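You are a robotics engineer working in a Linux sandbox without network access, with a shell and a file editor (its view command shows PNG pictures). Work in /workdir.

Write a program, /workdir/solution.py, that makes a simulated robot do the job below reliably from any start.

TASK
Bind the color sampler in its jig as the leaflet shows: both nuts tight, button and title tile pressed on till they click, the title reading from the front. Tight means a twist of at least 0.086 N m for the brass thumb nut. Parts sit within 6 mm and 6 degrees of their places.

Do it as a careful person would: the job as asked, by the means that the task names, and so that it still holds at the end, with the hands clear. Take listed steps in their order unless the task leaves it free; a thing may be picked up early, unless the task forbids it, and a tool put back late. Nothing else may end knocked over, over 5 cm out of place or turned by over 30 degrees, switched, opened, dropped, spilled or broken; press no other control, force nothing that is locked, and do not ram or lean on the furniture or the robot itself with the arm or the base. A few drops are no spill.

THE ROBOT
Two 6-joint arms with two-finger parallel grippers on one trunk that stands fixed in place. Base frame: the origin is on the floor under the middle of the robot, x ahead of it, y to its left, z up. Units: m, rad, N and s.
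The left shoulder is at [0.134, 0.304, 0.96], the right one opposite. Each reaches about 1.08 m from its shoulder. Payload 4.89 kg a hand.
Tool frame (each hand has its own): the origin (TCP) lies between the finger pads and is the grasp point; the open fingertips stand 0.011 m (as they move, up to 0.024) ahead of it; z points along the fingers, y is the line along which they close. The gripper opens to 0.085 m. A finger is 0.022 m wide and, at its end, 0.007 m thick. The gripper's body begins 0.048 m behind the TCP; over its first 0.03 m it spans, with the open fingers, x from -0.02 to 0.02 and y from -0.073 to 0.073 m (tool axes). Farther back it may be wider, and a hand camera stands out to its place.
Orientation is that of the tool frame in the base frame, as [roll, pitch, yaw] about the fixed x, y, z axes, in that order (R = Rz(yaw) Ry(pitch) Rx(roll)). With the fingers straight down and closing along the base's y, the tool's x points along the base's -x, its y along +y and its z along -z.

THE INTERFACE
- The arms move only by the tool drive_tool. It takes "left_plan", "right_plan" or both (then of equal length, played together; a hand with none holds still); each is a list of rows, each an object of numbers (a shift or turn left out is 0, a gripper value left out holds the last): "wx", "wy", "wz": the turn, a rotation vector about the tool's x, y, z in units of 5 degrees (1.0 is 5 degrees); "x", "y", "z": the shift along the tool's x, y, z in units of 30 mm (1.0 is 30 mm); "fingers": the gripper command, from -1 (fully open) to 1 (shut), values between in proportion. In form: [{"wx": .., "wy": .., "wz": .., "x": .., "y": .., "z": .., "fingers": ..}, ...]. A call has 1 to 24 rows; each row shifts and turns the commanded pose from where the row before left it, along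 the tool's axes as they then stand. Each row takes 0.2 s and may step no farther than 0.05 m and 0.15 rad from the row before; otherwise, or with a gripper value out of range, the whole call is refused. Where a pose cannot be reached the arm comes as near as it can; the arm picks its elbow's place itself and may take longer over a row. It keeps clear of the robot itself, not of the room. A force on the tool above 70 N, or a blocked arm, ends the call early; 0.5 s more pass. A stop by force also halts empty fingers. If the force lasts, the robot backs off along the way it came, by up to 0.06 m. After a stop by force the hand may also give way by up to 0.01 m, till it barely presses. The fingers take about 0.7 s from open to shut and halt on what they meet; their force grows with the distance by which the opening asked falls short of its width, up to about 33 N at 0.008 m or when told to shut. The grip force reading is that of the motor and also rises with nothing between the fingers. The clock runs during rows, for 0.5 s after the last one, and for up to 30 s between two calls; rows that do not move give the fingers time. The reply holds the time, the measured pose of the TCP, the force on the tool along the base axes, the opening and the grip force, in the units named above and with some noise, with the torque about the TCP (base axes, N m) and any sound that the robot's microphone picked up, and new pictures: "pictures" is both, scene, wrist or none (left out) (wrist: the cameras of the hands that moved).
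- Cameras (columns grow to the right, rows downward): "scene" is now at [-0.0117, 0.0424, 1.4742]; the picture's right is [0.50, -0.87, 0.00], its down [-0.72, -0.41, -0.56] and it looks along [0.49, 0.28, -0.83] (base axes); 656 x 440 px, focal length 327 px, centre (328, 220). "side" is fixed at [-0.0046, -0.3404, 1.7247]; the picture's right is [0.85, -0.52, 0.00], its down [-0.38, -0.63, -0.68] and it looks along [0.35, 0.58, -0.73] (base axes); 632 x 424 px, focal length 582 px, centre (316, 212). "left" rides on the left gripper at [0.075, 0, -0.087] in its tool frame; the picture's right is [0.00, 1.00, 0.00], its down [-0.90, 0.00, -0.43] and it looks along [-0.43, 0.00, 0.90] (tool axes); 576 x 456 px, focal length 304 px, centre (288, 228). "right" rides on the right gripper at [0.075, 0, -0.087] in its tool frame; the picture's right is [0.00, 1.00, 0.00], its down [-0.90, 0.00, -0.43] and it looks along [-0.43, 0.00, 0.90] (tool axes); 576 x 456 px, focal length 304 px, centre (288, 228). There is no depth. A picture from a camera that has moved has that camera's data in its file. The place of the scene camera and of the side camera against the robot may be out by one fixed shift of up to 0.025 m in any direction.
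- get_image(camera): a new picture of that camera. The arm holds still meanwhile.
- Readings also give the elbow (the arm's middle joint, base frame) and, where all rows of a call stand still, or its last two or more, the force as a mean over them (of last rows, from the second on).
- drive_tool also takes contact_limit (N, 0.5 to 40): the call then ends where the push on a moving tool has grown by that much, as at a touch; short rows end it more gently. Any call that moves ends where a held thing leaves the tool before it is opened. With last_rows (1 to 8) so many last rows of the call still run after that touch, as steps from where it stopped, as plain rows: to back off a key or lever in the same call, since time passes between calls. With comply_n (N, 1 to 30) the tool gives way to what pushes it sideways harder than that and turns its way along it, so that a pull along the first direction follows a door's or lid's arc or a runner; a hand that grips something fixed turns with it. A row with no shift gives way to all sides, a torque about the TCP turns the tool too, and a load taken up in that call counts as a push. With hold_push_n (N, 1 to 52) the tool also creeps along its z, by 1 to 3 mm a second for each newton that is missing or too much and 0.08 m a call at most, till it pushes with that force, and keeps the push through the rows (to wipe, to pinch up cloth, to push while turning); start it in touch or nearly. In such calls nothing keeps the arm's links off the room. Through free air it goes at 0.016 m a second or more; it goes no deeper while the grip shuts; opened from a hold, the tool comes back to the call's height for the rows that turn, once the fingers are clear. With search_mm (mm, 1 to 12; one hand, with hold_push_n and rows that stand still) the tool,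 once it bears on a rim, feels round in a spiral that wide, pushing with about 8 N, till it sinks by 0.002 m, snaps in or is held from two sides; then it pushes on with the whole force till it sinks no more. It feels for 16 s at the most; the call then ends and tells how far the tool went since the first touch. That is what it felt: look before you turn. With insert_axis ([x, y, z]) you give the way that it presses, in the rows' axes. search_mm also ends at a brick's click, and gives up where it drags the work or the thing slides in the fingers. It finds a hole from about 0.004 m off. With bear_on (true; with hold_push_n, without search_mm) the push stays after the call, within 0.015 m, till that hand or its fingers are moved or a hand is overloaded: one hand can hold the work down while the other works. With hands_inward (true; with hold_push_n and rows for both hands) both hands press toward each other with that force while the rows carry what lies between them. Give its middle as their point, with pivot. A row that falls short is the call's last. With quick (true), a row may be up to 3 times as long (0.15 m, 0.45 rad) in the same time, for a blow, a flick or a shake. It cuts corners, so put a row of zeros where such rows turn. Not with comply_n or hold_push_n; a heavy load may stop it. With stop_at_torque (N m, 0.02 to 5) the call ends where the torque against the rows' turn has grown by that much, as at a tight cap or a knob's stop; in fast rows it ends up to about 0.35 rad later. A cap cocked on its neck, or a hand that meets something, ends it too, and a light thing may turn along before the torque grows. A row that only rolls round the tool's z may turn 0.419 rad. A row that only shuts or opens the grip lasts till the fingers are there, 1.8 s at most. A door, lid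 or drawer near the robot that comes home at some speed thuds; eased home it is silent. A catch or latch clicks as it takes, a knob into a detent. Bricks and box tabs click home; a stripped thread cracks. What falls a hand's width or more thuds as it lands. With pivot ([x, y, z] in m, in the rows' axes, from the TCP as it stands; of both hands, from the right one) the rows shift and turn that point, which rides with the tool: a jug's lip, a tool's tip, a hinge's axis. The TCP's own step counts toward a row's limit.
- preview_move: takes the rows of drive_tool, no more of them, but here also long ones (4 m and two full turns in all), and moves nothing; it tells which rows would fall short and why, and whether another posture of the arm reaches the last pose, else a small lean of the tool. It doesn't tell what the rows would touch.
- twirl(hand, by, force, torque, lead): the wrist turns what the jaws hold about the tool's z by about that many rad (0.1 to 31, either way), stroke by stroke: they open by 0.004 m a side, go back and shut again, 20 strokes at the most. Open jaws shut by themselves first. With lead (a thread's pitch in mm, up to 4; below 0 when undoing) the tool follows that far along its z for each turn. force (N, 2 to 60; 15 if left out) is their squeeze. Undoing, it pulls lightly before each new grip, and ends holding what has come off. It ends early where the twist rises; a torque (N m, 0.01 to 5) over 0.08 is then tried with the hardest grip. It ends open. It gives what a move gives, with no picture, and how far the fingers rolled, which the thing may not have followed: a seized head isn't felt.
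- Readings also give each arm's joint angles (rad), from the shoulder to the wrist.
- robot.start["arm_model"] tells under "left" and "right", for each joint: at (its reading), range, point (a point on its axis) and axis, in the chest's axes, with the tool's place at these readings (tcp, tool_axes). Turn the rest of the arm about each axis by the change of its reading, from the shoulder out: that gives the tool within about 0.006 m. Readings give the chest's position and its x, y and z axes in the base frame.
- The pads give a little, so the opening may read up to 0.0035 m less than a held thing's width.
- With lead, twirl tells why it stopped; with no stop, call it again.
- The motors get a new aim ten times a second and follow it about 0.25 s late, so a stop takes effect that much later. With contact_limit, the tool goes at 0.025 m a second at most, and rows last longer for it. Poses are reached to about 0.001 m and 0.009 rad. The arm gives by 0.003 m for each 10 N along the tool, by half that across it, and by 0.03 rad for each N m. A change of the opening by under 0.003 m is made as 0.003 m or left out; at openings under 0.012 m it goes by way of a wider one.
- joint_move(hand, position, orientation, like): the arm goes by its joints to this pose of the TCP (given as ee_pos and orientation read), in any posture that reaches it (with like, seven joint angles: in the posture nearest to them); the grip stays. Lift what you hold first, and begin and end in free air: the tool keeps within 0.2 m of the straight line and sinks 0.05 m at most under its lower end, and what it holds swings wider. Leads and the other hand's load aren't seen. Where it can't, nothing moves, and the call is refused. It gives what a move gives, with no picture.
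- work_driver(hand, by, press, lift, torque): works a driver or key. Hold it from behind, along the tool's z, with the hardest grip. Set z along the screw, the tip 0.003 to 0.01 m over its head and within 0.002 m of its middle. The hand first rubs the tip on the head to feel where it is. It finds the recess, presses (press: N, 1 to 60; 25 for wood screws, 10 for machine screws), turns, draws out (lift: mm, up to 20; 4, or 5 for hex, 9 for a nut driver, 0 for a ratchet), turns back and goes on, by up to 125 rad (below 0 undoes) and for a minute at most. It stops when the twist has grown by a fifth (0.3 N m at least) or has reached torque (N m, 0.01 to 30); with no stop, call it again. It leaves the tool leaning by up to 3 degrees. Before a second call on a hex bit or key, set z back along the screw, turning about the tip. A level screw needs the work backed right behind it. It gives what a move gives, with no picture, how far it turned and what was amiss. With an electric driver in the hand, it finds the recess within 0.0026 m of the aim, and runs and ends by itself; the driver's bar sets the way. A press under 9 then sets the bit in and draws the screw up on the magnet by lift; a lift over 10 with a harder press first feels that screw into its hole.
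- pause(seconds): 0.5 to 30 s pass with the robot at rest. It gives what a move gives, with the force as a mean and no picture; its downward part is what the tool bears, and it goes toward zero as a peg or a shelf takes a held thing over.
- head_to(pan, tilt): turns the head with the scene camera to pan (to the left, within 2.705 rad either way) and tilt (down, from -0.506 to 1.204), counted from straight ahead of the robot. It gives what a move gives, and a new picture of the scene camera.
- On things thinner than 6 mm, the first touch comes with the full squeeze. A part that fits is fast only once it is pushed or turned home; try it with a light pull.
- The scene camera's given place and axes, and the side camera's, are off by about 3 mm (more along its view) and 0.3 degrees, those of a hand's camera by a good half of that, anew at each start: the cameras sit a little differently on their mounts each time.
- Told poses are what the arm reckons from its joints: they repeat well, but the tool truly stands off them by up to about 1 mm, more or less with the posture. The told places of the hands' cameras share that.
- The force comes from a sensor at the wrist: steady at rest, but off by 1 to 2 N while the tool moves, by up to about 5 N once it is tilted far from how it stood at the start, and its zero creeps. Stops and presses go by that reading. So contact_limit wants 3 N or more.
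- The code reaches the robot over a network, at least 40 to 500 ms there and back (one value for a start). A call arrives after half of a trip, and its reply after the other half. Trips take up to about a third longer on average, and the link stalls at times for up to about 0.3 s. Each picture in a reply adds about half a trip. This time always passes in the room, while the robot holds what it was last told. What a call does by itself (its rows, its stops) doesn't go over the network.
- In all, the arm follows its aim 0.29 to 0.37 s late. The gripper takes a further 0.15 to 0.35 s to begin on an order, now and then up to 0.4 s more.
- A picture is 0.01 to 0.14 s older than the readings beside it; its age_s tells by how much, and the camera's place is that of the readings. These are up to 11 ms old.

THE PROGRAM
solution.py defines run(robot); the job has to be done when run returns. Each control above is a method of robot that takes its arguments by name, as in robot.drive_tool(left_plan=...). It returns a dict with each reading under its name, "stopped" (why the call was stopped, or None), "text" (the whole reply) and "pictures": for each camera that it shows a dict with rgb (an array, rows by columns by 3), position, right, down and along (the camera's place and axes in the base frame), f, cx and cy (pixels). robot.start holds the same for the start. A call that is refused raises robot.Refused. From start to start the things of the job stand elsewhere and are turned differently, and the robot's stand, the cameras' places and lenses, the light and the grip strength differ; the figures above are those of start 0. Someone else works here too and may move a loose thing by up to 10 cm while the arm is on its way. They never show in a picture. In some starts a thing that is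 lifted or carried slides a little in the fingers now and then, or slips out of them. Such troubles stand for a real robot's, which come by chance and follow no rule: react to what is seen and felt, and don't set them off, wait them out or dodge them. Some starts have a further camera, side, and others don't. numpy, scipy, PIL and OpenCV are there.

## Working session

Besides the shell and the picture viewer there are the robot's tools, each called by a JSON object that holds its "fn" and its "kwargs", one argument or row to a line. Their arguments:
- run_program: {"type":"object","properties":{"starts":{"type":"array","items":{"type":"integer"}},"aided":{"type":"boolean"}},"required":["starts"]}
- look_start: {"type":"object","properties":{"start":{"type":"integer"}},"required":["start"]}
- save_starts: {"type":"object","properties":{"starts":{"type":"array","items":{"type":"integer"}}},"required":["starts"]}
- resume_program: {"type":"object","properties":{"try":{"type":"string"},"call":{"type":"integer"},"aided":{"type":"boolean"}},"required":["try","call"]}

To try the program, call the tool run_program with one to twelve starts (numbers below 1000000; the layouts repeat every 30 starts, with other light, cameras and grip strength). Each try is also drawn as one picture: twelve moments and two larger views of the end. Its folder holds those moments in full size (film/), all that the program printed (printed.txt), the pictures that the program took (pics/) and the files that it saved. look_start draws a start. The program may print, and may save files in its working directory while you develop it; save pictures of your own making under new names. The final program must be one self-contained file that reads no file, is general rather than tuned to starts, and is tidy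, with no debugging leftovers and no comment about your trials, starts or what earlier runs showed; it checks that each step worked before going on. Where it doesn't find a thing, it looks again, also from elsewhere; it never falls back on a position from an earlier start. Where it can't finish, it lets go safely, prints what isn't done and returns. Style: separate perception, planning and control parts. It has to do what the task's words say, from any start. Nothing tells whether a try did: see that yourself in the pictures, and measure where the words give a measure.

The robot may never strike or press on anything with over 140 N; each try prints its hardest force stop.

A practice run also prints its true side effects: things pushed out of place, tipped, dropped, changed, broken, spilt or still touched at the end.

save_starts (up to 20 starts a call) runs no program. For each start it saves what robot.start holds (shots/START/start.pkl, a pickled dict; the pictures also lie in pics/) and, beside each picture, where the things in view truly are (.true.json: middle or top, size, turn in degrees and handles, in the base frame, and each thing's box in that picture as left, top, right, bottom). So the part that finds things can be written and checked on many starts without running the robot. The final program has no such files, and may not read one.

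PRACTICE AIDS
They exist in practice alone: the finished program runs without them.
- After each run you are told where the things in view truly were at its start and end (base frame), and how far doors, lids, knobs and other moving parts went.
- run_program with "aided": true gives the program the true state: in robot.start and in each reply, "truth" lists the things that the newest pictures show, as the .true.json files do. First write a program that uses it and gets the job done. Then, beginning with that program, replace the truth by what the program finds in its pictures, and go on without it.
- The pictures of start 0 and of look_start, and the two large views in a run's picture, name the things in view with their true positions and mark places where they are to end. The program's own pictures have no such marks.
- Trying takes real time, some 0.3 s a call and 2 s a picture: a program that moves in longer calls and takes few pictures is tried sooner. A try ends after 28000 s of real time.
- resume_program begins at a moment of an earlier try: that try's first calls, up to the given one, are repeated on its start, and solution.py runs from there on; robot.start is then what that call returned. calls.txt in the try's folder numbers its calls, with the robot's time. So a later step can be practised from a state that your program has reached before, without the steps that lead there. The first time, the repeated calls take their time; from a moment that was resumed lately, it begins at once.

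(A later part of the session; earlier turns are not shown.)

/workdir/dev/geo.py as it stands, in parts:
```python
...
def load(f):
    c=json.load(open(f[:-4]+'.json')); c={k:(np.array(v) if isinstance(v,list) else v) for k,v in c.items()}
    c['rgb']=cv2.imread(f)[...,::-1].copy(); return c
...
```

```bash
cd /workdir && for s in 35 36 37; do echo "#### $s"; grep -E "=====|SETBACK|JIG|sightings|INSPECT|HOVER|HELD|WATCH|GAP|SEEN" runs/015_start$s/log.txt | cut -c1-230 | head -60; done
```

```text
#### 35
===== find the jig 0
JIG <[490. 313. 748.] h90.00 lean[0. 0.]> 0.8904431462287903 mount [-0.9816 -0.1535 -1.243   0.2082  5.6703 -6.4932] Fit(pose=<[490.4  313.8  752.07] h90.60 lean[0. 0.]>, support=0.9264305177111717, count=1101) posts Fit(pose=<[49
===== special 0
sightings green leaf [(<[349.4   26.8  756.57] h90.00 lean[0. 0.]>, 0.72)]
sightings yellow leaf [(<[343.4  575.8  756.57] h72.00 lean[0. 0.]>, 0.47)]
sightings red leaf [(<[541.4  599.8  756.57] h90.00 lean[0. 0.]>, 0.97)]
sightings yellow leaf [(<[343.4  575.8  756.57] h72.00 lean[0. 0.]>, 0.47)]
INSPECT yellow leaf 0.72 Fit(pose=<[325.12 569.62 745.92] h92.41 lean[-0.26 -6.35]>, support=0.6772151898734177, count=316) True
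HOVER Fit(pose=<[325.26 570.19 745.92] h92.56 lean[-0.26 -6.35]>, support=0.5186721991701245, count=241) [0.1357 0.5652 0.    ]
HELD <[-0.16  0.15 17.94] h-0.12 lean[-0.85 -0.02]> <[-0.16  0.   17.94] h-0.00 lean[-0.85 -0.02]>
WATCH Fit(pose=<[-0.84 -0.44 18.5 ] h0.18 lean[-0.85  0.11]>, support=0.4036144578313253, count=166)
SETBACK special the yellow leaf cannot be made out in the fingers t 79.2
===== special 1
sightings green leaf []
sightings yellow leaf []
sightings red leaf [(<[544.4  599.8  756.57] h90.00 lean[0. 0.]>, 0.98)]
sightings red leaf [(<[544.4  599.8  756.57] h90.00 lean[0. 0.]>, 0.98)]
INSPECT red leaf 0.96 Fit(pose=<[545.22 599.5  757.09] h90.70 lean[ 0.6  -0.25]>, support=0.9323467230443975, count=473) True
HOVER Fit(pose=<[545.43 599.22 756.89] h90.69 lean[ 0.6  -0.25]>, support=0.8801652892561983, count=242) [ 0.2108 -0.2816 -0.    ]
HELD <[-0.41  0.17 16.96] h-0.22 lean[-0.35  0.6 ]> <[-0.41  0.   16.96] h0.00 lean[-0.35  0.6 ]>
WATCH Fit(pose=<[-0.64 -0.12 18.12] h-0.25 lean[-0.39  0.42]>, support=0.9020618556701031, count=194)
WATCH Fit(pose=<[-0.61 -0.12 17.9 ] h-0.26 lean[-0.42  0.39]>, support=0.8756476683937824, count=193)
GAP 1.059004019857368
SEEN red leaf Fit(pose=<[490.34 314.35 755.13] h90.68 lean[-0.42 -0.95]>, support=0.7995735607675906, count=469) True off [0.0597 0.3875 0.0586]
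===== stack the spacer 0
sightings spacer [(<[429.4  139.47 756.57] h18.00 lean[0. 0.]>, 0.46), (<[542.73 -37.86 756.57] h84.00 lean[0. 0.]>, 0.35), (<[481.4  731.47 756.57] h90.00 lean[0. 0.]>, 0.33)]
INSPECT spacer 0.45 Fit(pose=<[432.35 144.79 746.12] h35.22 lean[15.8  11.75]>, support=0.5664739884393064, count=173) True
HOVER Fit(pose=<[432.36 144.08 745.96] h35.62 lean[15.8  11.75]>, support=0.3918918918918919, count=74) [ 0.0073 -0.7064 -0.    ]
SETBACK stack the spacer the spacer is no longer where it was t 187.8
===== stack the spacer 1
SEEN spacer Fit(pose=<[490.1  381.86 756.29] h90.36 lean[-0.37 -0.05]>, support=0.5661375661375662, count=189) False off [ 0.5263 -0.0971 -1.7791]
sightings spacer [(<[358.73 254.14 756.57] h78.00 lean[0. 0.]>, 0.91), (<[358.73 422.14 756.57] h90.00 lean[0. 0.]>, 0.93), (<[358.73 366.14 756.57] h90.00 lean[0. 0.]>, 0.87), (<[356.07 310.14 756.57] h90.00 lean[0. 0.]>, 0.84), 
INSPECT spacer 0.93 Fit(pose=<[360.17 255.55 757.25] h80.47 lean[ 0.67 -1.08]>, support=0.7473118279569892, count=186) True
HOVER Fit(pose=<[360.57 255.98 757.08] h80.54 lean[ 0.67 -1.08]>, support=0.96, count=75) [ 0.391   0.4351 -0.    ]
HELD <[ 1.02  0.31 16.78] h-0.32 lean[-0.93  0.84]> <[ 1.02  0.   16.78] h-0.00 lean[-0.93  0.84]>
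WATCH Fit(pose=<[ 0.14 -0.35 16.91] h-1.27 lean[-0.88  0.83]>, support=0.7702702702702703, count=74)
WATCH Fit(pose=<[-0.03 -0.34 17.02] h-1.46 lean[-0.84  0.85]>, support=0.7702702702702703, count=74)
GAP 27.08355620277969
WATCH Fit(pose=<[ 0.05 -0.3  17.07] h-1.20 lean[-0.81  0.66]>, support=0.7702702702702703, count=74)
GAP 1.7263566734269098
SEEN spacer Fit(pose=<[490.3  382.41 758.53] h89.99 lean[ 0.01 -0.44]>, support=0.893048128342246, count=187) True off [0.7298 0.4537 0.4621]
===== nut 0
sightings nut [(<[479.4  457.8  751.07] h90.00 lean[0. 0.]>, 0.86), (<[407.4  468.8  751.07] h90.00 lean[0. 0.]>, 0.89)]
INSPECT nut 0.94 Fit(pose=<[482.52 459.31 751.01] h90.00 lean[0. 0.]>, support=0.7573529411764706, count=136) True
HOVER Fit(pose=<[482.75 459.13 750.99] h90.00 lean[0. 0.]>, support=0.9672131147540983, count=61) [ 0.2313 -0.1824 -0.    ]
HELD <[-0.34  0.8  17.47] h0.41 lean[-0.09  0.23]> <[-0.34  0.   17.47] h-0.00 lean[-0.09  0.23]>
WATCH Fit(pose=<[-0.12  0.1  17.46] h0.00 lean[-0.1   0.24]>, support=0.6333333333333333, count=60)
===== nut2 0
sightings nut [(<[407.4  468.8  751.07] h90.00 lean[0. 0.]>, 0.89)]
INSPECT nut 0.98 Fit(pose=<[410.47 471.55 750.88] h90.00 lean[0. 0.]>, support=0.8, count=135) True
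HOVER Fit(pose=<[410.8  471.65 750.92] h90.00 lean[0. 0.]>, support=0.9344262295081968, count=61) [0.3341 0.109  0.    ]
HELD <[ 0.27  0.15 17.34] h0.36 lean[-0.09  0.17]> <[ 0.27  0.   17.34] h0.00 lean[-0.09  0.17]>
WATCH Fit(pose=<[ 1.25 -0.12 17.37] h0.00 lean[-0.1   0.14]>, support=0.85, count=60)
===== button 0
sightings button [(<[560.07 277.58 748.07] h90.00 lean[0. 0.]>, 0.89)]
INSPECT button 0.96 Fit(pose=<[563.25 275.9  748.39] h90.00 lean[0. 0.]>, support=0.6721311475409836, count=122) True
HOVER Fit(pose=<[563.68 276.12 748.45] h90.00 lean[0. 0.]>, support=0.66, count=50) [0.4271 0.2206 0.    ]
HELD <[-0.45 -0.23 20.92] h75.30 lean[-0.21  0.11]> <[-0.45  0.   20.92] h-0.00 lean[-0.21  0.11]>
WATCH Fit(pose=<[-0.18 -0.13 20.93] h0.00 lean[-0.2   0.09]>, support=0.72, count=50)
===== tile 0
#### 36
===== find the jig 0
JIG <[490. 316. 748.] h90.00 lean[0. 0.]> 0.9036188721656799 mount [-0.1655 -1.6835 -0.0878 -4.7885 -2.5674 -4.5343] Fit(pose=<[489.23 314.28 751.58] h90.04 lean[0. 0.]>, support=0.9388297872340425, count=1128) posts Fit(pose=<[48
===== special 0
sightings green leaf [(<[339.23  42.28 756.08] h78.00 lean[0. 0.]>, 0.39)]
sightings yellow leaf [(<[363.23 603.28 756.08] h96.00 lean[0. 0.]>, 0.9)]
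sightings red leaf [(<[543.23 597.28 756.08] h90.00 lean[0. 0.]>, 0.96)]
sightings green leaf [(<[339.23  42.28 756.08] h78.00 lean[0. 0.]>, 0.39)]
INSPECT green leaf 0.84 Fit(pose=<[325.93  33.47 746.15] h-91.25 lean[ 1.59 -9.18]>, support=0.5916666666666667, count=360) True
INSPECT green leaf 0.9 Fit(pose=<[323.11  42.89 754.56] h89.10 lean[  0.52 -28.36]>, support=0.9028213166144201, count=319) True
INSPECT green leaf 0.87 Fit(pose=<[323.36  38.15 753.4 ] h88.43 lean[  1.71 -26.41]>, support=0.7178683385579937, count=319) True
HOVER Fit(pose=<[323.48  37.54 753.58] h88.73 lean[  1.71 -26.41]>, support=0.7421383647798742, count=159) [ 0.1248 -0.6024  0.    ]
SETBACK special the fingers missed the green leaf t 112.4
===== special 1
sightings green leaf []
sightings yellow leaf []
sightings red leaf [(<[543.23 597.28 756.08] h90.00 lean[0. 0.]>, 0.98)]
sightings red leaf [(<[543.23 597.28 756.08] h90.00 lean[0. 0.]>, 0.98)]
INSPECT red leaf 0.97 Fit(pose=<[544.34 598.8  756.65] h90.10 lean[0.49 0.28]>, support=0.9453781512605042, count=476) True
HOVER Fit(pose=<[544.73 598.82 756.46] h90.10 lean[0.49 0.28]>, support=0.7851239669421488, count=242) [ 0.3901  0.0201 -0.    ]
HELD <[ 0.42  0.48 16.7 ] h0.03 lean[0.25 0.6 ]> <[ 0.42  0.   16.7 ] h0.00 lean[0.25 0.6 ]>
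WATCH Fit(pose=<[ 0.4   0.32 17.33] h0.19 lean[0.23 0.92]>, support=0.8307692307692308, count=195)
WATCH Fit(pose=<[ 0.46  0.12 17.85] h-0.05 lean[0.2  0.21]>, support=0.9322916666666666, count=192)
WATCH Fit(pose=<[ 0.45  0.12 17.83] h-0.04 lean[0.17 0.21]>, support=0.8854166666666666, count=192)
GAP 0.08043235142884964
SEEN red leaf Fit(pose=<[489.29 314.99 755.54] h90.17 lean[ 0.23 -0.27]>, support=0.7462365591397849, count=465) True off [-0.0956  0.599   0.9585]
===== stack the spacer 0
sightings spacer [(<[452.23 170.62 756.08] h36.00 lean[0. 0.]>, 0.48), (<[448.23 155.95 756.08] h60.00 lean[0. 0.]>, 0.47), (<[592.23 321.28 756.08] h0.00 lean[0. 0.]>, 0.35), (<[592.23 274.62 756.08] h0.00 lean[0. 0.]>, 0.32), (<
INSPECT spacer 0.43 Fit(pose=<[452.51 149.41 743.89] h43.48 lean[ 5.6  11.58]>, support=0.5, count=172) False
INSPECT spacer 0.44 Fit(pose=<[451.99 150.45 752.38] h45.59 lean[-16.11  -9.06]>, support=0.5287958115183246, count=191) False
INSPECT spacer 0.33 Fit(pose=<[587.43 305.58 785.86] h-0.79 lean[-0.33 -0.27]>, support=0.4186046511627907, count=43) False
INSPECT spacer 0.35 Fit(pose=<[598.71 236.67 745.17] h-0.42 lean[1.68 0.17]>, support=0.4, count=80) False
sightings spacer [(<[360.23 314.62 756.08] h90.00 lean[0. 0.]>, 0.91), (<[358.9  246.62 756.08] h96.00 lean[0. 0.]>, 0.94), (<[356.23 361.28 756.08] h84.00 lean[0. 0.]>, 0.92), (<[358.9  423.95 756.08] h90.00 lean[0. 0.]>, 0.95), 
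INSPECT spacer 0.96 Fit(pose=<[359.29 314.39 756.43] h90.24 lean[ 1.35 -1.13]>, support=0.9625668449197861, count=187) True
HOVER Fit(pose=<[359.52 314.15 756.38] h90.65 lean[ 1.35 -1.13]>, support=0.9866666666666667, count=75) [ 0.2258 -0.2422 -0.    ]
HELD <[-0.84  0.08 16.48] h-0.35 lean[-1.22  1.45]> <[-0.84  0.   16.48] h0.00 lean[-1.22  1.45]>
WATCH Fit(pose=<[-0.81 -0.18 16.63] h-1.15 lean[-1.21  1.29]>, support=0.7972972972972973, count=74)
WATCH Fit(pose=<[-0.98 -0.13 16.8 ] h-1.20 lean[-1.21  1.17]>, support=0.8918918918918919, count=74)
GAP 1.416344701514416
SEEN spacer Fit(pose=<[488.81 382.14 758.94] h90.27 lean[-0.19 -0.28]>, support=0.946236559139785, count=186) True off [-0.5095 -0.2429  1.3561]
===== nut 0
sightings nut [(<[559.23 365.28 750.58] h90.00 lean[0. 0.]>, 0.77), (<[488.23 452.28 750.58] h90.00 lean[0. 0.]>, 0.85)]
INSPECT nut 0.91 Fit(pose=<[563.18 365.81 750.85] h90.00 lean[0. 0.]>, support=0.8863636363636364, count=132) True
HOVER Fit(pose=<[563.14 365.66 750.89] h90.00 lean[0. 0.]>, support=0.9516129032258065, count=62) [-0.0389 -0.1488  0.    ]
HELD <[ 0.34 -0.05 16.97] h60.17 lean[ 0.03 -0.  ]> <[ 0.34  0.   16.97] h0.00 lean[ 0.03 -0.  ]>
WATCH Fit(pose=<[ 0.4   0.13 17.03] h-0.00 lean[ 0.02 -0.1 ]>, support=0.8333333333333334, count=60)
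===== nut2 0
sightings nut [(<[488.23 452.28 750.58] h90.00 lean[0. 0.]>, 0.85)]
INSPECT nut 0.94 Fit(pose=<[491.01 454.51 751.1 ] h90.00 lean[0. 0.]>, support=0.8676470588235294, count=136) True
HOVER Fit(pose=<[491.03 454.89 751.04] h90.00 lean[0. 0.]>, support=0.9672131147540983, count=61) [ 0.0222  0.3873 -0.    ]
HELD <[-0.67 -0.35 17.72] h0.41 lean[ 0.09 -0.11]> <[-0.67  0.   17.72] h0.00 lean[ 0.09 -0.11]>
WATCH Fit(pose=<[-0.95  0.15 17.7 ] h-0.00 lean[ 0.08 -0.17]>, support=0.6833333333333333, count=60)
===== button 0
sightings button [(<[518.57 186.4  747.58] h90.00 lean[0. 0.]>, 0.94)]
INSPECT button 0.94 Fit(pose=<[523.69 183.47 738.95] h90.00 lean[0. 0.]>, support=0.48333333333333334, count=120) False
sightings button [(<[519.79 186.4  747.58] h90.00 lean[0. 0.]>, 0.98)]
INSPECT button 0.94 Fit(pose=<[521.28 186.12 747.03] h90.00 lean[0. 0.]>, support=0.7868852459016393, count=122) True
HOVER Fit(pose=<[521.44 186.05 747.05] h90.00 lean[0. 0.]>, support=0.88, count=50) [ 0.1617 -0.0783  0.    ]
HELD <[-0.66 -0.05 20.01] h0.18 lean[ 0.09 -0.23]> <[-0.66  0.   20.01] h-0.00 lean[ 0.09 -0.23]>
WATCH Fit(pose=<[-0.89  0.14 20.01] h-0.00 lean[ 0.09 -0.31]>, support=0.8, count=50)
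===== tile 0
#### 37
===== find the jig 0
JIG <[487. 313. 748.] h90.00 lean[0. 0.]> 0.9009467363357544 mount [ 1.4121  1.2489  1.6532 -0.6947 -0.0426  4.5728] Fit(pose=<[490.16 315.33 752.44] h89.90 lean[0. 0.]>, support=0.989963503649635, count=1096) posts Fit(pose=<[490
===== special 0
sightings green leaf [(<[364.16  16.33 756.94] h102.00 lean[0. 0.]>, 0.99)]
sightings yellow leaf [(<[346.16 586.33 756.94] h84.00 lean[0. 0.]>, 0.63)]
sightings red leaf [(<[613.16 574.33 756.94] h84.00 lean[0. 0.]>, 0.97)]
sightings red leaf [(<[613.16 574.33 756.94] h84.00 lean[0. 0.]>, 0.97)]
INSPECT red leaf 0.92 Fit(pose=<[625.12 589.23 742.46] h83.85 lean[ 0.1  -0.11]>, support=0.9935483870967742, count=465) True
HOVER Fit(pose=<[625.   589.3  742.48] h83.84 lean[ 0.1  -0.11]>, support=0.9834710743801653, count=242) [-0.1172  0.0722  0.    ]
SETBACK special the fingers missed the red leaf t 75.2
===== special 1
sightings green leaf []
sightings yellow leaf []
sightings red leaf [(<[616.16 580.33 756.94] h84.00 lean[0. 0.]>, 0.96)]
sightings red leaf [(<[616.16 580.33 756.94] h84.00 lean[0. 0.]>, 0.96)]
INSPECT red leaf 0.92 Fit(pose=<[626.9  589.71 742.29] h83.89 lean[ 0.07 -0.41]>, support=0.9849462365591398, count=465) True
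HOVER Fit(pose=<[626.85 589.76 742.35] h83.89 lean[ 0.07 -0.41]>, support=0.925, count=240) [-0.044   0.0468  0.    ]
HELD <[-0.02 -0.   17.77] h0.10 lean[-0.31  0.35]> <[-0.02  0.   17.77] h-0.00 lean[-0.31  0.35]>
WATCH Fit(pose=<[-0.23 -0.1  17.79] h0.14 lean[-0.33  0.31]>, support=0.9214659685863874, count=191)
WATCH Fit(pose=<[-0.22 -0.09 17.71] h0.13 lean[-0.37  0.34]>, support=0.9109947643979057, count=191)
GAP 0.6614640281205064
SEEN red leaf Fit(pose=<[489.81 315.9  755.31] h89.96 lean[-0.82 -0.19]>, support=0.7606837606837606, count=468) True off [-0.3711  0.6027 -0.1313]
===== stack the spacer 0
sightings spacer [(<[455.83 178.33 756.94] h84.00 lean[0. 0.]>, 0.62), (<[453.16 158.33 756.94] h108.00 lean[0. 0.]>, 0.45), (<[629.16  39.66 756.94] h60.00 lean[0. 0.]>, 0.6)]
INSPECT spacer 0.47 Fit(pose=<[457.17 166.51 748.75] h86.67 lean[-0.5  18.43]>, support=0.48466257668711654, count=163) False
INSPECT spacer 0.47 Fit(pose=<[455.62 164.29 761.64] h89.48 lean[  0.5  -39.06]>, support=0.5612903225806452, count=155) True
HOVER Fit(pose=<[455.16 163.88 761.28] h89.68 lean[  0.5  -39.06]>, support=0.38095238095238093, count=63) [-0.4604 -0.4076 -0.    ]
SETBACK stack the spacer the spacer is no longer where it was t 175.5
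===== stack the spacer 1
SEEN spacer Fit(pose=<[490.29 383.87 757.09] h89.91 lean[ 0.23 -0.59]>, support=0.5691489361702128, count=188) False off [-0.0135  0.5696 -1.3484]
sightings spacer [(<[359.83 371.66 756.94] h90.00 lean[0. 0.]>, 0.95), (<[355.83 258.33 756.94] h90.00 lean[0. 0.]>, 0.95), (<[354.49 323.66 756.94] h90.00 lean[0. 0.]>, 0.92), (<[359.83 426.33 756.94] h90.00 lean[0. 0.]>, 0.96), 
INSPECT spacer 0.95 Fit(pose=<[360.2  370.34 757.29] h89.92 lean[ 0.51 -0.51]>, support=0.9735449735449735, count=189) True
HOVER Fit(pose=<[359.96 370.37 757.08] h90.07 lean[ 0.51 -0.51]>, support=0.9866666666666667, count=75) [-0.2447  0.0261 -0.    ]
HELD <[ 0.46 -0.42 17.04] h-0.06 lean[-0.72  0.62]> <[ 0.46  0.   17.04] h0.00 lean[-0.72  0.62]>
WATCH Fit(pose=<[ 0.31 -0.23 17.2 ] h0.05 lean[-0.71  0.55]>, support=0.8648648648648649, count=74)
WATCH Fit(pose=<[ 0.14 -0.22 17.33] h-0.10 lean[-0.71  0.58]>, support=0.8783783783783784, count=74)
GAP 0.6565307521494423
SEEN spacer Fit(pose=<[490.08 382.83 759.02] h90.10 lean[-0.47 -0.45]>, support=0.9468085106382979, count=188) True off [-0.2284 -0.4695  0.5781]
===== nut 0
sightings nut [(<[546.16 372.33 751.44] h90.00 lean[0. 0.]>, 0.84), (<[421.16 482.33 751.44] h90.00 lean[0. 0.]>, 0.89)]
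INSPECT nut 0.94 Fit(pose=<[548.57 373.01 751.54] h90.00 lean[0. 0.]>, support=0.935251798561151, count=139) True
HOVER Fit(pose=<[548.51 372.69 751.59] h90.00 lean[0. 0.]>, support=0.7704918032786885, count=61) [-0.0634 -0.3204  0.    ]
HELD <[ 5.43  0.83 16.93] h89.91 lean[ 0.03 -0.  ]> <[ 5.43  0.   16.93] h0.00 lean[ 0.03 -0.  ]>
WATCH Fit(pose=<[ 5.44 -0.05 16.96] h-0.00 lean[ 0.03 -0.09]>, support=0.8524590163934426, count=61)
===== nut2 0
sightings nut [(<[421.16 482.33 751.44] h90.00 lean[0. 0.]>, 0.89)]
INSPECT nut 0.96 Fit(pose=<[422.09 484.79 751.84] h90.00 lean[0. 0.]>, support=0.9577464788732394, count=142) True
HOVER Fit(pose=<[421.91 484.99 751.8 ] h90.00 lean[0. 0.]>, support=0.9672131147540983, count=61) [-0.1788  0.1995 -0.    ]
HELD <[ 0.48 -0.02 17.41] h-0.10 lean[-0.02  0.11]> <[ 0.48  0.   17.41] h0.00 lean[-0.02  0.11]>
WATCH Fit(pose=<[ 0.39 -0.06 17.44] h0.00 lean[-0.03  0.04]>, support=0.8666666666666667, count=60)
===== button 0
sightings button [(<[526.83 187.44 748.44] h90.00 lean[0. 0.]>, 0.93)]
INSPECT button 0.94 Fit(pose=<[531.54 182.79 738.71] h90.00 lean[0. 0.]>, support=0.5, count=122) False
sightings button [(<[528.05 186.22 748.44] h90.00 lean[0. 0.]>, 0.97)]
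INSPECT button 0.94 Fit(pose=<[529.67 185.74 757.03] h90.00 lean[0. 0.]>, support=0.5166666666666667, count=120) False
sightings button [(<[526.83 187.44 748.44] h90.00 lean[0. 0.]>, 0.93)]
INSPECT button 0.94 Fit(pose=<[529.09 185.75 757.34] h90.00 lean[0. 0.]>, support=0.44537815126050423, count=119) False
SETBACK button no button was found t 375.7
===== button 1
sightings button [(<[528.05 186.22 748.44] h90.00 lean[0. 0.]>, 0.97)]
```

```bash
cd /workdir && show(){ grep -n "$2" runs/015_start$1/log.txt | head -${3:-2} | cut -d: -f1 | while read n; do echo "--- $1 line $n"; sed -n "$((n-14)),$((n))p" runs/015_start$1/log.txt | cut -c1-210; done; }; show 37 "SETBACK.*missed" 1; show 40 "SETBACK.*missed" 2; show 44 "SETBACK.*missed" 2
```

```text
--- 37 line 65
INSPECT red leaf 0.92 Fit(pose=<[625.12 589.23 742.46] h83.85 lean[ 0.1  -0.11]>, support=0.9935483870967742, count=465) True
  drive n5 <[573.04 578.95 837.92] h84.00 lean[ 0. -0.]> 
    t64.4 <[573.14 578.85 837.82] h83.88 lean[0.02 0.2 ]> F [0.1, -0.1, -0.6] [0.04, 0.01, 0.0] w 0.0664 0.1 
  drive n7 <[625.12 589.23 769.15] h83.85 lean[ 0. -0.]> 
    t66.8 <[625.34 589.35 769.32] h83.88 lean[0.01 0.09]> F [-1.0, 0.0, 1.0] [0.0, -0.14, 0.01] w 0.0664 0.1 
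  view 10
HOVER Fit(pose=<[625.   589.3  742.48] h83.84 lean[ 0.1  -0.11]>, support=0.9834710743801653, count=242) [-0.1172  0.0722  0.    ]
   miss [-0.3317 -0.0465 -0.    ]
  drive n8 <[625.34 589.35 758.76] h83.85 lean[ 0. -0.]> {'contact_limit': 4}
    t69.8 <[625.84 589.45 760.72] h84.00 lean[0.03 0.32]> F [0.0, 0.2, 3.8] [-0.1, 0.11, 0.03] w 0.0664 0.6 
  drive n5 <[625.84 589.45 760.72] h83.85 lean[ 0. -0.]> 
    t72.3 <[627.04 589.95 765.82] h83.71 lean[ 0.09 -0.22]> F [-2.3, -0.5, 14.6] [0.21, -0.21, 0.0] w 0.0399 32.4 
  drive n5 <[627.04 589.95 765.82] h83.85 lean[ 0. -0.]> 
    t75.2 <[627.04 589.95 765.92] h83.71 lean[-0.02 -0.2 ]> F [-0.3, 0.1, -0.7] [-0.03, -0.05, 0.0] w 0.0659 0.0 
SETBACK special the fingers missed the red leaf t 75.2
--- 40 line 90
    t83.2 <[510.28 600.15 835.88] h107.89 lean[0.08 0.12]> F [0.5, -0.2, -0.2] [0.03, 0.06, 0.01] w 0.0708 0.0 
  view 12
INSPECT red leaf 0.97 Fit(pose=<[546.97 612.92 757.93] h107.81 lean[-0.1   3.09]>, support=0.9604395604395605, count=455) True
  drive n7 <[546.97 612.92 785.83] h107.81 lean[ 0. -0.]> 
    t85.9 <[546.48 612.45 785.98] h107.89 lean[0.08 0.12]> F [0.1, -0.1, 0.4] [0.03, 0.02, 0.01] w 0.0708 0.1 
  view 13
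HOVER Fit(pose=<[547.1  612.59 757.88] h107.82 lean[-0.1   3.09]>, support=0.9462809917355371, count=242) [ 0.1273 -0.3312 -0.    ]
   miss [ 0.6167  0.1411 -0.    ]
  drive n8 <[546.48 612.45 774.23] h107.81 lean[ 0. -0.]> {'contact_limit': 4}
    t88.6 <[546.68 612.55 774.38] h107.89 lean[0.08 0.12]> F [0.3, -0.4, 0.5] [0.06, 0.03, 0.02] w 0.0708 0.1 
  drive n5 <[546.68 612.55 774.38] h107.81 lean[ 0. -0.]> 
    t91.0 <[547.18 613.05 777.58] h107.77 lean[ 0.35 -0.53]> F [-0.9, -1.3, 9.4] [0.15, -0.14, 0.0] w 0.0491 24.1 
  drive n5 <[547.18 613.05 777.58] h107.81 lean[ 0. -0.]> 
    t93.6 <[547.18 613.05 777.68] h107.77 lean[ 0.38 -0.63]> F [0.4, 0.1, 0.1] [0.0, 0.06, 0.01] w 0.0704 0.1 
SETBACK special the fingers missed the red leaf t 93.6
--- 40 line 311
  drive n7 <[472.52 144.08 788.18] h90.15 lean[ 0. -0.]> 
    t284.6 <[471.88 143.85 788.08] h89.78 lean[ 0.17 -0.09]> F [0.3, -1.0, 0.4] [0.14, 0.03, 0.04] w 0.0336 0.1 
  view 44
HOVER Fit(pose=<[472.55 144.59 756.03] h90.00 lean[0. 0.]>, support=0.56, count=50) [ 0.0374  0.5093 -0.    ]
   miss [ 0.6724  0.7449 -0.    ]
  drive n7 <[472.55 144.59 788.08] h90.15 lean[ 0. -0.]> 
    t287.1 <[473.18 144.75 788.28] h89.78 lean[ 0.17 -0.09]> F [0.3, 0.0, -0.3] [0.0, 0.04, 0.02] w 0.0336 0.0 
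   miss [-0.6276 -0.1551 -0.    ]
  drive n9 <[473.18 144.75 776.28] h90.15 lean[ 0. -0.]> {'contact_limit': 4}
    t289.6 <[473.18 144.55 776.58] h89.78 lean[ 0.17 -0.09]> F [0.5, -0.2, 0.2] [0.03, 0.07, 0.01] w 0.0336 0.0 
  drive n5 <[473.18 144.55 776.58] h90.15 lean[ 0. -0.]> 
    t292.1 <[473.18 144.65 776.58] h89.78 lean[ 0.17 -0.09]> F [0.3, 0.3, 0.5] [-0.04, 0.04, 0.01] w 0.0 19.5 
  drive n5 <[473.18 144.65 776.58] h90.15 lean[ 0. -0.]> 
    t294.5 <[473.18 144.65 776.58] h89.78 lean[ 0.17 -0.09]> F [0.7, -0.2, 0.3] [0.02, 0.1, 0.01] w 0.034 0.0 
SETBACK button the fingers missed the button t 294.5
--- 44 line 139
    t130.4 <[362.75 378.25 837.16] h89.90 lean[0.11 0.21]> F [0.5, -0.8, -0.6] [0.11, 0.06, 0.01] w 0.0698 0.2 
  view 19
INSPECT spacer 0.93 Fit(pose=<[362.39 377.58 756.63] h90.76 lean[ 0.38 -1.16]>, support=0.946524064171123, count=187) True
  drive n6 <[362.39 377.58 782.52] h90.76 lean[ 0. -0.]> 
    t132.9 <[361.65 377.35 782.26] h90.36 lean[0.11 0.21]> F [-0.1, -0.3, 0.7] [0.06, -0.02, 0.01] w 0.0698 0.2 
  view 20
HOVER Fit(pose=<[362.35 377.94 756.42] h91.01 lean[ 0.38 -1.16]>, support=0.8783783783783784, count=74) [-0.0404  0.3655 -0.    ]
   miss [ 0.6947  0.5888 -0.    ]
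  drive n7 <[361.65 377.35 772.93] h90.76 lean[ 0. -0.]> {'contact_limit': 4}
    t135.4 <[361.95 377.35 773.76] h90.36 lean[0.11 0.21]> F [0.3, 0.5, 0.4] [-0.06, 0.06, 0.0] w 0.0698 0.1 
  drive n5 <[361.95 377.35 773.76] h90.76 lean[ 0. -0.]> 
    t137.6 <[362.65 376.85 783.36] h90.29 lean[ 0.24 -1.92]> F [-10.1, -0.8, 21.8] [-0.12, -0.51, -0.05] w 0.0183 38.9 stopped in row 1 (left hand): the held thing left the tool; the commanded pose is now the m
  drive n5 <[362.65 376.85 783.36] h90.29 lean[ 0.24 -1.92]> 
    t140.9 <[363.15 376.65 782.76] h90.30 lean[ 0.12 -1.92]> F [-0.1, 0.2, 0.0] [-0.02, -0.02, 0.03] w 0.0698 0.0 
SETBACK stack the spacer the fingers missed the spacer t 140.9
--- 44 line 189
INSPECT spacer 0.89 Fit(pose=<[380.85 377.43 754.27] h90.04 lean[ 0.94 24.39]>, support=0.9473684210526315, count=171) True
  drive n5 <[392.05 372.45 836.56] h66.00 lean[ 0. -0.]> 
    t182.3 <[392.05 372.35 836.56] h66.29 lean[-0.13  0.41]> F [-0.2, -0.3, 0.5] [0.03, -0.03, 0.02] w 0.0659 0.1 
  drive n10 <[381.57 377.31 792.92] h89.89 lean[0.95 5.73]> 
    t185.2 <[380.95 377.25 792.96] h90.00 lean[0.8  6.22]> F [0.3, 0.2, 1.0] [-0.03, 0.01, 0.01] w 0.0659 0.1 
  view 29
HOVER Fit(pose=<[380.89 377.65 754.32] h89.94 lean[ 0.94 24.39]>, support=0.971830985915493, count=71) [0.0408 0.2287 0.    ]
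   miss [ 0.6566  0.2844 -0.    ]
  drive n22 <[380.95 377.25 761.41] h89.89 lean[0.95 5.73]> {'contact_limit': 4}
    t190.7 <[379.85 377.75 762.36] h90.00 lean[0.8  6.22]> F [-0.2, -0.3, 0.2] [0.01, -0.02, 0.02] w 0.0659 0.1 
  drive n5 <[379.85 377.75 762.36] h89.89 lean[0.95 5.73]> 
    t193.2 <[372.95 377.25 766.66] h89.94 lean[0.87 5.88]> F [-23.7, -0.2, 18.2] [0.07, -0.25, 0.0] w 0.0495 35.7 
  drive n5 <[372.95 377.25 766.66] h89.89 lean[0.95 5.73]> 
    t196.8 <[370.75 377.75 768.16] h89.94 lean[0.92 5.07]> F [-0.1, -0.2, -0.2] [0.04, 0.01, 0.0] w 0.0663 0.1 
SETBACK stack the spacer the fingers missed the spacer t 196.8
```

```bash
cd /workdir && head -5 runs/015_start37/calls.txt | cut -c1-200; grep -nE " (69\.8|72\.3|75\.2)" runs/015_start37/calls.txt | cut -c1-200; grep -nE " (88\.6|91\.0)" runs/015_start40/calls.txt | cut -c1-200; grep -nE " (135\.4|137\.6)" runs/015_start44/calls.txt | cut -c1-200; sed -n 86,104p runs/015_start37/log.txt | cut -c1-200
```

```text
1 2.5 s drive_tool
2 2.8 s get_image
3 6.0 s drive_tool
4 6.4 s get_image
5 10.4 s drive_tool
30:30 69.8 s drive_tool
31:31 72.3 s drive_tool
32:32 75.2 s drive_tool
42:42 88.6 s drive_tool
43:43 91.0 s drive_tool
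64:64 135.4 s drive_tool
65:65 137.6 s drive_tool
sightings yellow leaf []
sightings red leaf [(<[616.16 580.33 756.94] h84.00 lean[0. 0.]>, 0.96)]
sightings red leaf [(<[616.16 580.33 756.94] h84.00 lean[0. 0.]>, 0.96)]
  drive n21 <[616.16 580.33 837.44] h84.00 lean[ 0. -0.]> 
    t111.4 <[617.24 580.05 837.52] h84.00 lean[-0.16  0.11]> F [-0.2, 0.0, -0.2] [-0.01, -0.03, 0.0] w 0.0848 0.0 
  view 15
  drive n5 <[576.38 584.51 837.44] h84.00 lean[ 0. -0.]> 
    t114.1 <[576.44 584.25 837.42] h84.00 lean[-0.16  0.11]> F [-0.9, 0.5, 0.2] [-0.06, -0.14, 0.0] w 0.0848 0.1 
  view 16
INSPECT red leaf 0.92 Fit(pose=<[626.9  589.71 742.29] h83.89 lean[ 0.07 -0.41]>, support=0.9849462365591398, count=465) True
  drive n5 <[576.44 584.25 837.42] h84.00 lean[ 0. -0.]> 
    t117.2 <[576.44 584.25 837.42] h84.00 lean[-0.16  0.11]> F [-0.6, 0.5, 0.3] [-0.08, -0.1, 0.0] w 0.0659 0.1 
  drive n8 <[626.9  589.71 769.14] h83.89 lean[ 0. -0.]> 
    t119.8 <[626.54 589.85 769.22] h84.00 lean[-0.16  0.11]> F [-1.1, 0.0, 0.2] [-0.01, -0.16, 0.01] w 0.0659 0.1 
  view 17
HOVER Fit(pose=<[626.85 589.76 742.35] h83.89 lean[ 0.07 -0.41]>, support=0.925, count=240) [-0.044   0.0468  0.    ]
   miss [ 0.3165 -0.0893 -0.    ]
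  drive n8 <[626.54 589.85 758.59] h83.89 lean[ 0. -0.]> {'contact_limit': 4}
    t122.8 <[626.64 589.95 758.62] h84.00 lean[-0.16  0.11]> F [-0.9, -0.4, 0.7] [0.05, -0.14, 0.01] w 0.0659 0.0 
```

```bash
cd /workdir && cat dev/mont.py; cat dev/geo.py | head -40; python3 -c "
import json
d=json.load(open('shots/7/pics/000_scene.true.json')) if __import__('os').path.exists('shots/7/pics/000_scene.true.json') else None
print(d)" | cut -c1-3000; ls shots/7 shots/7/pics
```

```text
import sys,cv2,numpy as np
def mont(ims,cols,out,labels=None):
    h=max(i.shape[0] for i in ims);w=max(i.shape[1] for i in ims)
    rows=(len(ims)+cols-1)//cols
    M=np.zeros((rows*h,cols*w,3),np.uint8)
    for k,i in enumerate(ims):
        if i.ndim==2: i=cv2.cvtColor(i,cv2.COLOR_GRAY2BGR)
        r,c=divmod(k,cols);M[r*h:r*h+i.shape[0],c*w:c*w+i.shape[1]]=i
        if labels: cv2.putText(M,str(labels[k]),(c*w+4,r*h+16),0,0.55,(0,255,255),2)
    cv2.imwrite(out,M)
if __name__=='__main__':
    out=sys.argv[1];cols=int(sys.argv[2]);fs=sys.argv[3:]
    mont([cv2.imread(f) for f in fs],cols,out,['/'.join(f.split('/')[-3:]) for f in fs])
import numpy as np,cv2,pickle,json,glob
def proj(c,P):
    P=np.asarray(P,float)-np.asarray(c['position'])
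    z=P@np.asarray(c['along'])
    return np.stack([c['cx']+c['f']*(P@np.asarray(c['right']))/z,c['cy']+c['f']*(P@np.asarray(c['down']))/z],-1)
def ray(c,uv):
    uv=np.asarray(uv,float)
    return np.asarray(c['along'])+((uv[...,0:1]-c['cx'])*np.asarray(c['right'])+(uv[...,1:2]-c['cy'])*np.asarray(c['down']))/c['f']
def back(c,uv,z):
    d=ray(c,uv); p=np.asarray(c['position'])
    return p+d*((z-p[2])/d[...,2:3])
def top(c,z,x0,x1,y0,y1,res):
    # rows: x decreasing, cols: y decreasing
    xs=np.arange(x1,x0,-res); ys=np.arange(y1,y0,-res)
    X,Y=np.meshgrid(xs,ys,indexing='ij')
    uv=proj(c,np.stack([X,Y,np.full_like(X,z)],-1)).astype(np.float32)-0.5
    return cv2.remap(c['rgb'],uv[...,0],uv[...,1],cv2.INTER_CUBIC)
def tri(cs,uvs):
    A=np.zeros((3,3));b=np.zeros(3)
    for c,uv in zip(cs,uvs):
        d=ray(c,uv);d/=np.linalg.norm(d);M=np.eye(3)-np.outer(d,d);A+=M;b+=M@np.asarray(c['position'])
    P=np.linalg.solve(A,b)
    return P,[np.round(proj(c,P)-uv,1) for c,uv in zip(cs,uvs)]
def load(f):
    c=json.load(open(f[:-4]+'.json')); c={k:(np.array(v) if isinstance(v,list) else v) for k,v in c.items()}
    c['rgb']=cv2.imread(f)[...,::-1].copy(); return c
def truth(s):
    T={}
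    for f in glob.glob(f'/workdir/shots/{s}/pics/*.true.json'):
        for t in json.load(open(f))['things']: T[(t['name'],tuple(t['centre']))]=t
    return list(T.values())
{'time_s': 0.0, 'things': [{'name': 'blue painted leaf', 'centre': [0.483, 0.608, 0.757], 'size': [0.16, 0.058, 0.006], 'yaw': -84.0, 'tilt': 0, 'foot_top_z': [0.754, 0.76], 'box': [196, 175, 245, 195]}, {'name': 'cream spacer strip', 'centre': [0.36, 0.425, 0.755], 'size': [0.024, 0.058, 0.003], 'yaw': -90.0, 'tilt': 0, 'foot_top_z': [0.754, 0.757], 'box': [242, 218, 258, 235]}, {'name': 'green painted leaf', 'centre': [0.362, 0.015, 0.757], 'size': [0.16, 0.058, 0.006], 'yaw': -78.0, 'tilt': 0, 'foot_top_z': [0.754, 0.76], 'box': [349, 254, 406, 279]}, {'name': 'cream spacer strip', 'centre': [0.36, 0.37, 0.755], 'size': [0.024, 0.058, 0.003], 'yaw': -90.0, 'tilt': 0, 'foot_top_z': [0.754, 0.757], 'box': [258, 223, 273, 240]}, {'name': 'yellow painted leaf', 'centre': [0.341, 0.584, 0.757], 'size': [0.16, 0.058, 0.006], 'yaw': -94.0, 'tilt': 0, 'foot_top_z': [0.754, 0.76], 'box': [190, 203, 229, 232]}, {'name': 'cream spacer strip', 'centre': [0.354, 0.323, 0.755], 'size': [0.024, 0.058, 0.003], 'yaw': -87.0, 'tilt': 0, 'foot_top_z': [0.754, 0.757], 'box': [271, 229, 286, 246]}, {'name': 'orange painted leaf', 'centre': [0.465, 0.018, 0.757], 'size': [0.16, 0.058, 0.006], 'yaw': -87.0, 'tilt': 0, 'foot_top_z': [0.754, 0.76], 'box': [357, 223, 412, 252]}, {'name': 'cream spacer strip', 'centre': [0.355, 0.257, 0.755], 'size': [0.024, 0.058, 0.003], 'yaw': -89.0, 'tilt': 0, 'foot_top_z': [0.754, 0.757], 'box': [291, 234, 306, 253]}, {'name': 'red painted leaf', 'centre': [0.625, 0.589, 0.743], 'size': [0.16, 0.058, 0.006], 'yaw': -96.0, 'tilt': 0, 'foot_top_z': [0.74, 0.746], 'box': [226, 152, 269,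 174]}, {'name': 'cream spacer strip', 'centre': [0.36, 0.205, 0.755], 'size': [0.024, 0.058, 0.003], 'yaw': -90.0, 'tilt': 0, 'foot_top_z': [0.754, 0.757], 'box': [308, 238, 322, 257]}, {'name': 'black front cover', 'centre': [0.545, 0.03, 0.758], 'size': [0.16, 0.058, 0.009], 'yaw': -90.0, 'tilt': 0, 'foot_top_z': [0.754, 0.763], 'box': [360, 203, 413, 230]}, {'name': 'brass thumb nut', 'centre': [0.422, 0.484, 0.745], 'size': [0.014, 0.014, 0.011], 'yaw': -17.0, 'tilt': 0, 'foot_top_z': [0.74, 0.751]}, {'name': 'brass thumb nut', 'centre': [0.548, 0.373, 0.745], 'size': [0.014, 0.014, 0.011], 'yaw': -116.0, 'tilt': 0, 'foot_top_z': [0.74, 0.751]}, {'name': 'title tile', 'centre': [0.456, 0.163, 0.744], 'size': [0.046, 0.032, 0.008], 'yaw': 1.0, 'tilt': 0, 'foot_top_z': [0.74, 0.748], 'box': [332, 220, 346, 235]}, {'name': 'teal button', 'centre': [0.529, 0.186, 0.745], 'size': [0.022, 0.022, 0.01], 'yaw': -113.0, 'tilt': 0, 'foot_top_z': [0.74, 0.749], 'box': [336, 206, 343, 212]}, {'name': 'black sample album', 'centre': [0.535, -0.373, 1.088], 'size': [0.04, 0.208, 0.203], 'yaw': -90.0, 'tilt': 0, 'foot_top_z': [0.987, 1.19], 'box': [579, 185, 656, 247]}]}
shots/7:
pics
start.pkl

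shots/7/pics:
000_left.json
000_left.png
000_left.true.json
000_right.json
000_right.png
000_right.true.json
000_scene.json
000_scene.png
000_scene.true.json
000_side.json
000_side.png
000_side.true.json
```

```bash
cd /workdir && cp solution.py dev/last_built.py && cat > solution.py <<'EOF'
import numpy as np
def run(robot):
    r=robot.start
    print(r['left_ee_pos'],r['left_gripper_width'],r['left_force'])
    robot.get_image(camera='left')
    for k in range(3):
        r=robot.drive_tool(left_plan=[dict(z=-0.1)]+[dict(z=0)]*4,pictures='wrist')
        print(r['left_ee_pos'],r['left_gripper_width'],r['left_finger_force'],r['left_force'],r['stopped'])
EOF
```

```text
(no output)
```

{"fn": "resume_program", "kwargs": {
  "try": "015_start37",
  "call": 31
}}

```text
start 37: the program ran to its end; ended at 79 s after 4 calls; force stops 0; side effects: sb red is still touched; picture: runs/016_start37/film.png
truly, at the start (base frame, m): blue painted leaf middle [0.483, 0.608, 0.757], turned -84.0 degrees; cream spacer strip middle [0.36, 0.425, 0.755], turned -90.0 degrees; green painted leaf middle [0.362, 0.015, 0.757], turned -78.0 degrees; cream spacer strip middle [0.36, 0.37, 0.755], turned -90.0 degrees; yellow painted leaf middle [0.341, 0.584, 0.757], turned -94.0 degrees; cream spacer strip middle [0.354, 0.323, 0.755], turned -87.0 degrees; orange painted leaf middle [0.465, 0.018, 0.757], turned -87.0 degrees; cream spacer strip middle [0.355, 0.257, 0.755], turned -89.0 degrees; red painted leaf middle [0.625, 0.589, 0.743], turned -96.0 degrees; cream spacer strip middle [0.36, 0.205, 0.755], turned -90.0 degrees; black front cover middle [0.545, 0.03, 0.758], turned -90.0 degrees; brass thumb nut middle [0.422, 0.484, 0.745], turned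 -17.0 degrees; brass thumb nut middle [0.548, 0.373, 0.745], turned -116.0 degrees; title tile middle [0.456, 0.163, 0.744], turned 1.0 degrees; teal button middle [0.529, 0.186, 0.745], turned -113.0 degrees; black sample album middle [0.535, -0.373, 1.088], turned -90.0 degrees
truly, at the end (base frame, m): blue painted leaf middle [0.483, 0.608, 0.757], turned -84.0 degrees; cream spacer strip middle [0.36, 0.425, 0.755], turned -90.0 degrees; green painted leaf middle [0.362, 0.015, 0.757], turned -78.0 degrees; cream spacer strip middle [0.36, 0.37, 0.755], turned -90.0 degrees; yellow painted leaf middle [0.341, 0.584, 0.757], turned -94.0 degrees; cream spacer strip middle [0.354, 0.323, 0.755], turned -87.0 degrees; orange painted leaf middle [0.465, 0.018, 0.757], turned -87.0 degrees; cream spacer strip middle [0.355, 0.257, 0.755], turned -89.0 degrees; red painted leaf middle [0.625, 0.589, 0.745], turned -96.0 degrees; cream spacer strip middle [0.36, 0.205, 0.755], turned -90.0 degrees; black front cover middle [0.545, 0.03, 0.758], turned -90.0 degrees; brass thumb nut middle [0.422, 0.484, 0.745], turned -17.0 degrees; brass thumb nut middle [0.548, 0.373, 0.745], turned -116.0 degrees; title tile middle [0.456, 0.163, 0.744], turned 1.0 degrees; teal button middle [0.529, 0.186, 0.745], turned -113.0 degrees; black sample album middle [0.535, -0.373, 1.088], turned -90.0 degrees
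[0.6266, 0.5894, 0.7656] 0.0399 [-2.3, -0.5, 14.6]
[0.6264, 0.5892, 0.7656] 0.0399 32.1 [-0.4, 1.3, 6.7] None
[0.6261, 0.5888, 0.7654] 0.0399 32.8 [0.1, 0.5, 2.2] None
[0.6253, 0.5884, 0.7676] 0.0399 32.7 [-0.8, 0.3, -0.8] None
```

{"fn": "resume_program", "kwargs": {
  "try": "015_start44",
  "call": 65
}}

```text
start 44: the program ran to its end; ended at 144 s after 4 calls; force stops 0; side effects: sb strip1 is still touched; picture: runs/017_start44/film.png
truly, at the start (base frame, m): blue painted leaf middle [0.46, 0.603, 0.757], turned -85.0 degrees; cream spacer strip middle [0.356, 0.427, 0.755], turned -85.0 degrees; green painted leaf middle [0.358, 0.035, 0.757], turned -85.0 degrees; cream spacer strip middle [0.362, 0.377, 0.755], turned -90.0 degrees; yellow painted leaf middle [0.363, 0.606, 0.757], turned -88.0 degrees; cream spacer strip middle [0.356, 0.313, 0.755], turned -86.0 degrees; orange painted leaf middle [0.449, 0.019, 0.757], turned -88.0 degrees; cream spacer strip middle [0.356, 0.257, 0.755], turned -88.0 degrees; red painted leaf middle [0.587, 0.623, 0.757], turned -81.0 degrees; cream spacer strip middle [0.364, 0.197, 0.755], turned -96.0 degrees; black front cover middle [0.545, 0.03, 0.758], turned -90.0 degrees; brass thumb nut middle [0.454, 0.457, 0.745], turned 20.0 degrees; brass thumb nut middle [0.56, 0.333, 0.745], turned -97.0 degrees; title tile middle [0.431, 0.156, 0.744], turned -103.0 degrees; teal button middle [0.575, 0.176, 0.745], turned -93.0 degrees; black sample album middle [0.535, -0.373, 1.088], turned -90.0 degrees
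truly, at the end (base frame, m): blue painted leaf middle [0.46, 0.603, 0.757], turned -85.0 degrees; cream spacer strip middle [0.356, 0.427, 0.755], turned -85.0 degrees; green painted leaf middle [0.358, 0.035, 0.757], turned -85.0 degrees; cream spacer strip middle [0.383, 0.378, 0.759], turned -90.0 degrees; yellow painted leaf middle [0.363, 0.606, 0.757], turned -88.0 degrees; cream spacer strip middle [0.356, 0.313, 0.755], turned -86.0 degrees; orange painted leaf middle [0.449, 0.019, 0.757], turned -88.0 degrees; cream spacer strip middle [0.356, 0.257, 0.755], turned -88.0 degrees; red painted leaf middle [0.49, 0.315, 0.756], turned -90.0 degrees; cream spacer strip middle [0.364, 0.197, 0.755], turned -96.0 degrees; black front cover middle [0.545, 0.03, 0.758], turned -90.0 degrees; brass thumb nut middle [0.454, 0.457, 0.745], turned 20.0 degrees; brass thumb nut middle [0.56, 0.333, 0.745], turned -97.0 degrees; title tile middle [0.431, 0.156, 0.744], turned -103.0 degrees; teal button middle [0.575, 0.176, 0.745], turned -93.0 degrees; black back cover middle [0.49, 0.315, 0.772], turned -90.0 degrees
[0.3621, 0.3771, 0.7836] 0.0183 [-10.1, -0.8, 21.8]
[0.3636, 0.3772, 0.7871] 0.0156 39.3 [-3.8, -1.6, 14.1] None
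[0.3648, 0.3771, 0.7897] 0.014 39.0 [-1.9, -2.1, 11.9] None
[0.3657, 0.3775, 0.7917] 0.0129 38.6 [2.5, -1.0, 8.2] None
```

```bash
cd /workdir && ls runs/016_start37/pics runs/017_start44/pics runs/016_start37/film | head -60; python3 dev/mont.py view/a.png 2 $(ls runs/016_start37/pics/*left.png | tail -4 | sed -n '1p;4p') $(ls runs/017_start44/pics/*left.png | tail -4| sed -n '1p;4p')
```

```text
runs/016_start37/film:
00_0s.png
01_6s.png
02_17s.png
03_24s.png
04_29s.png
05_34s.png
06_42s.png
07_59s.png
08_64s.png
09_70s.png
10_75s.png
11_79s.png

runs/016_start37/pics:
042_left.json
042_left.png
043_left.json
043_left.png
045_left.json
045_left.png
046_left.json
046_left.png

runs/017_start44/pics:
085_left.json
085_left.png
086_left.json
086_left.png
087_left.json
087_left.png
088_left.json
088_left.png
```

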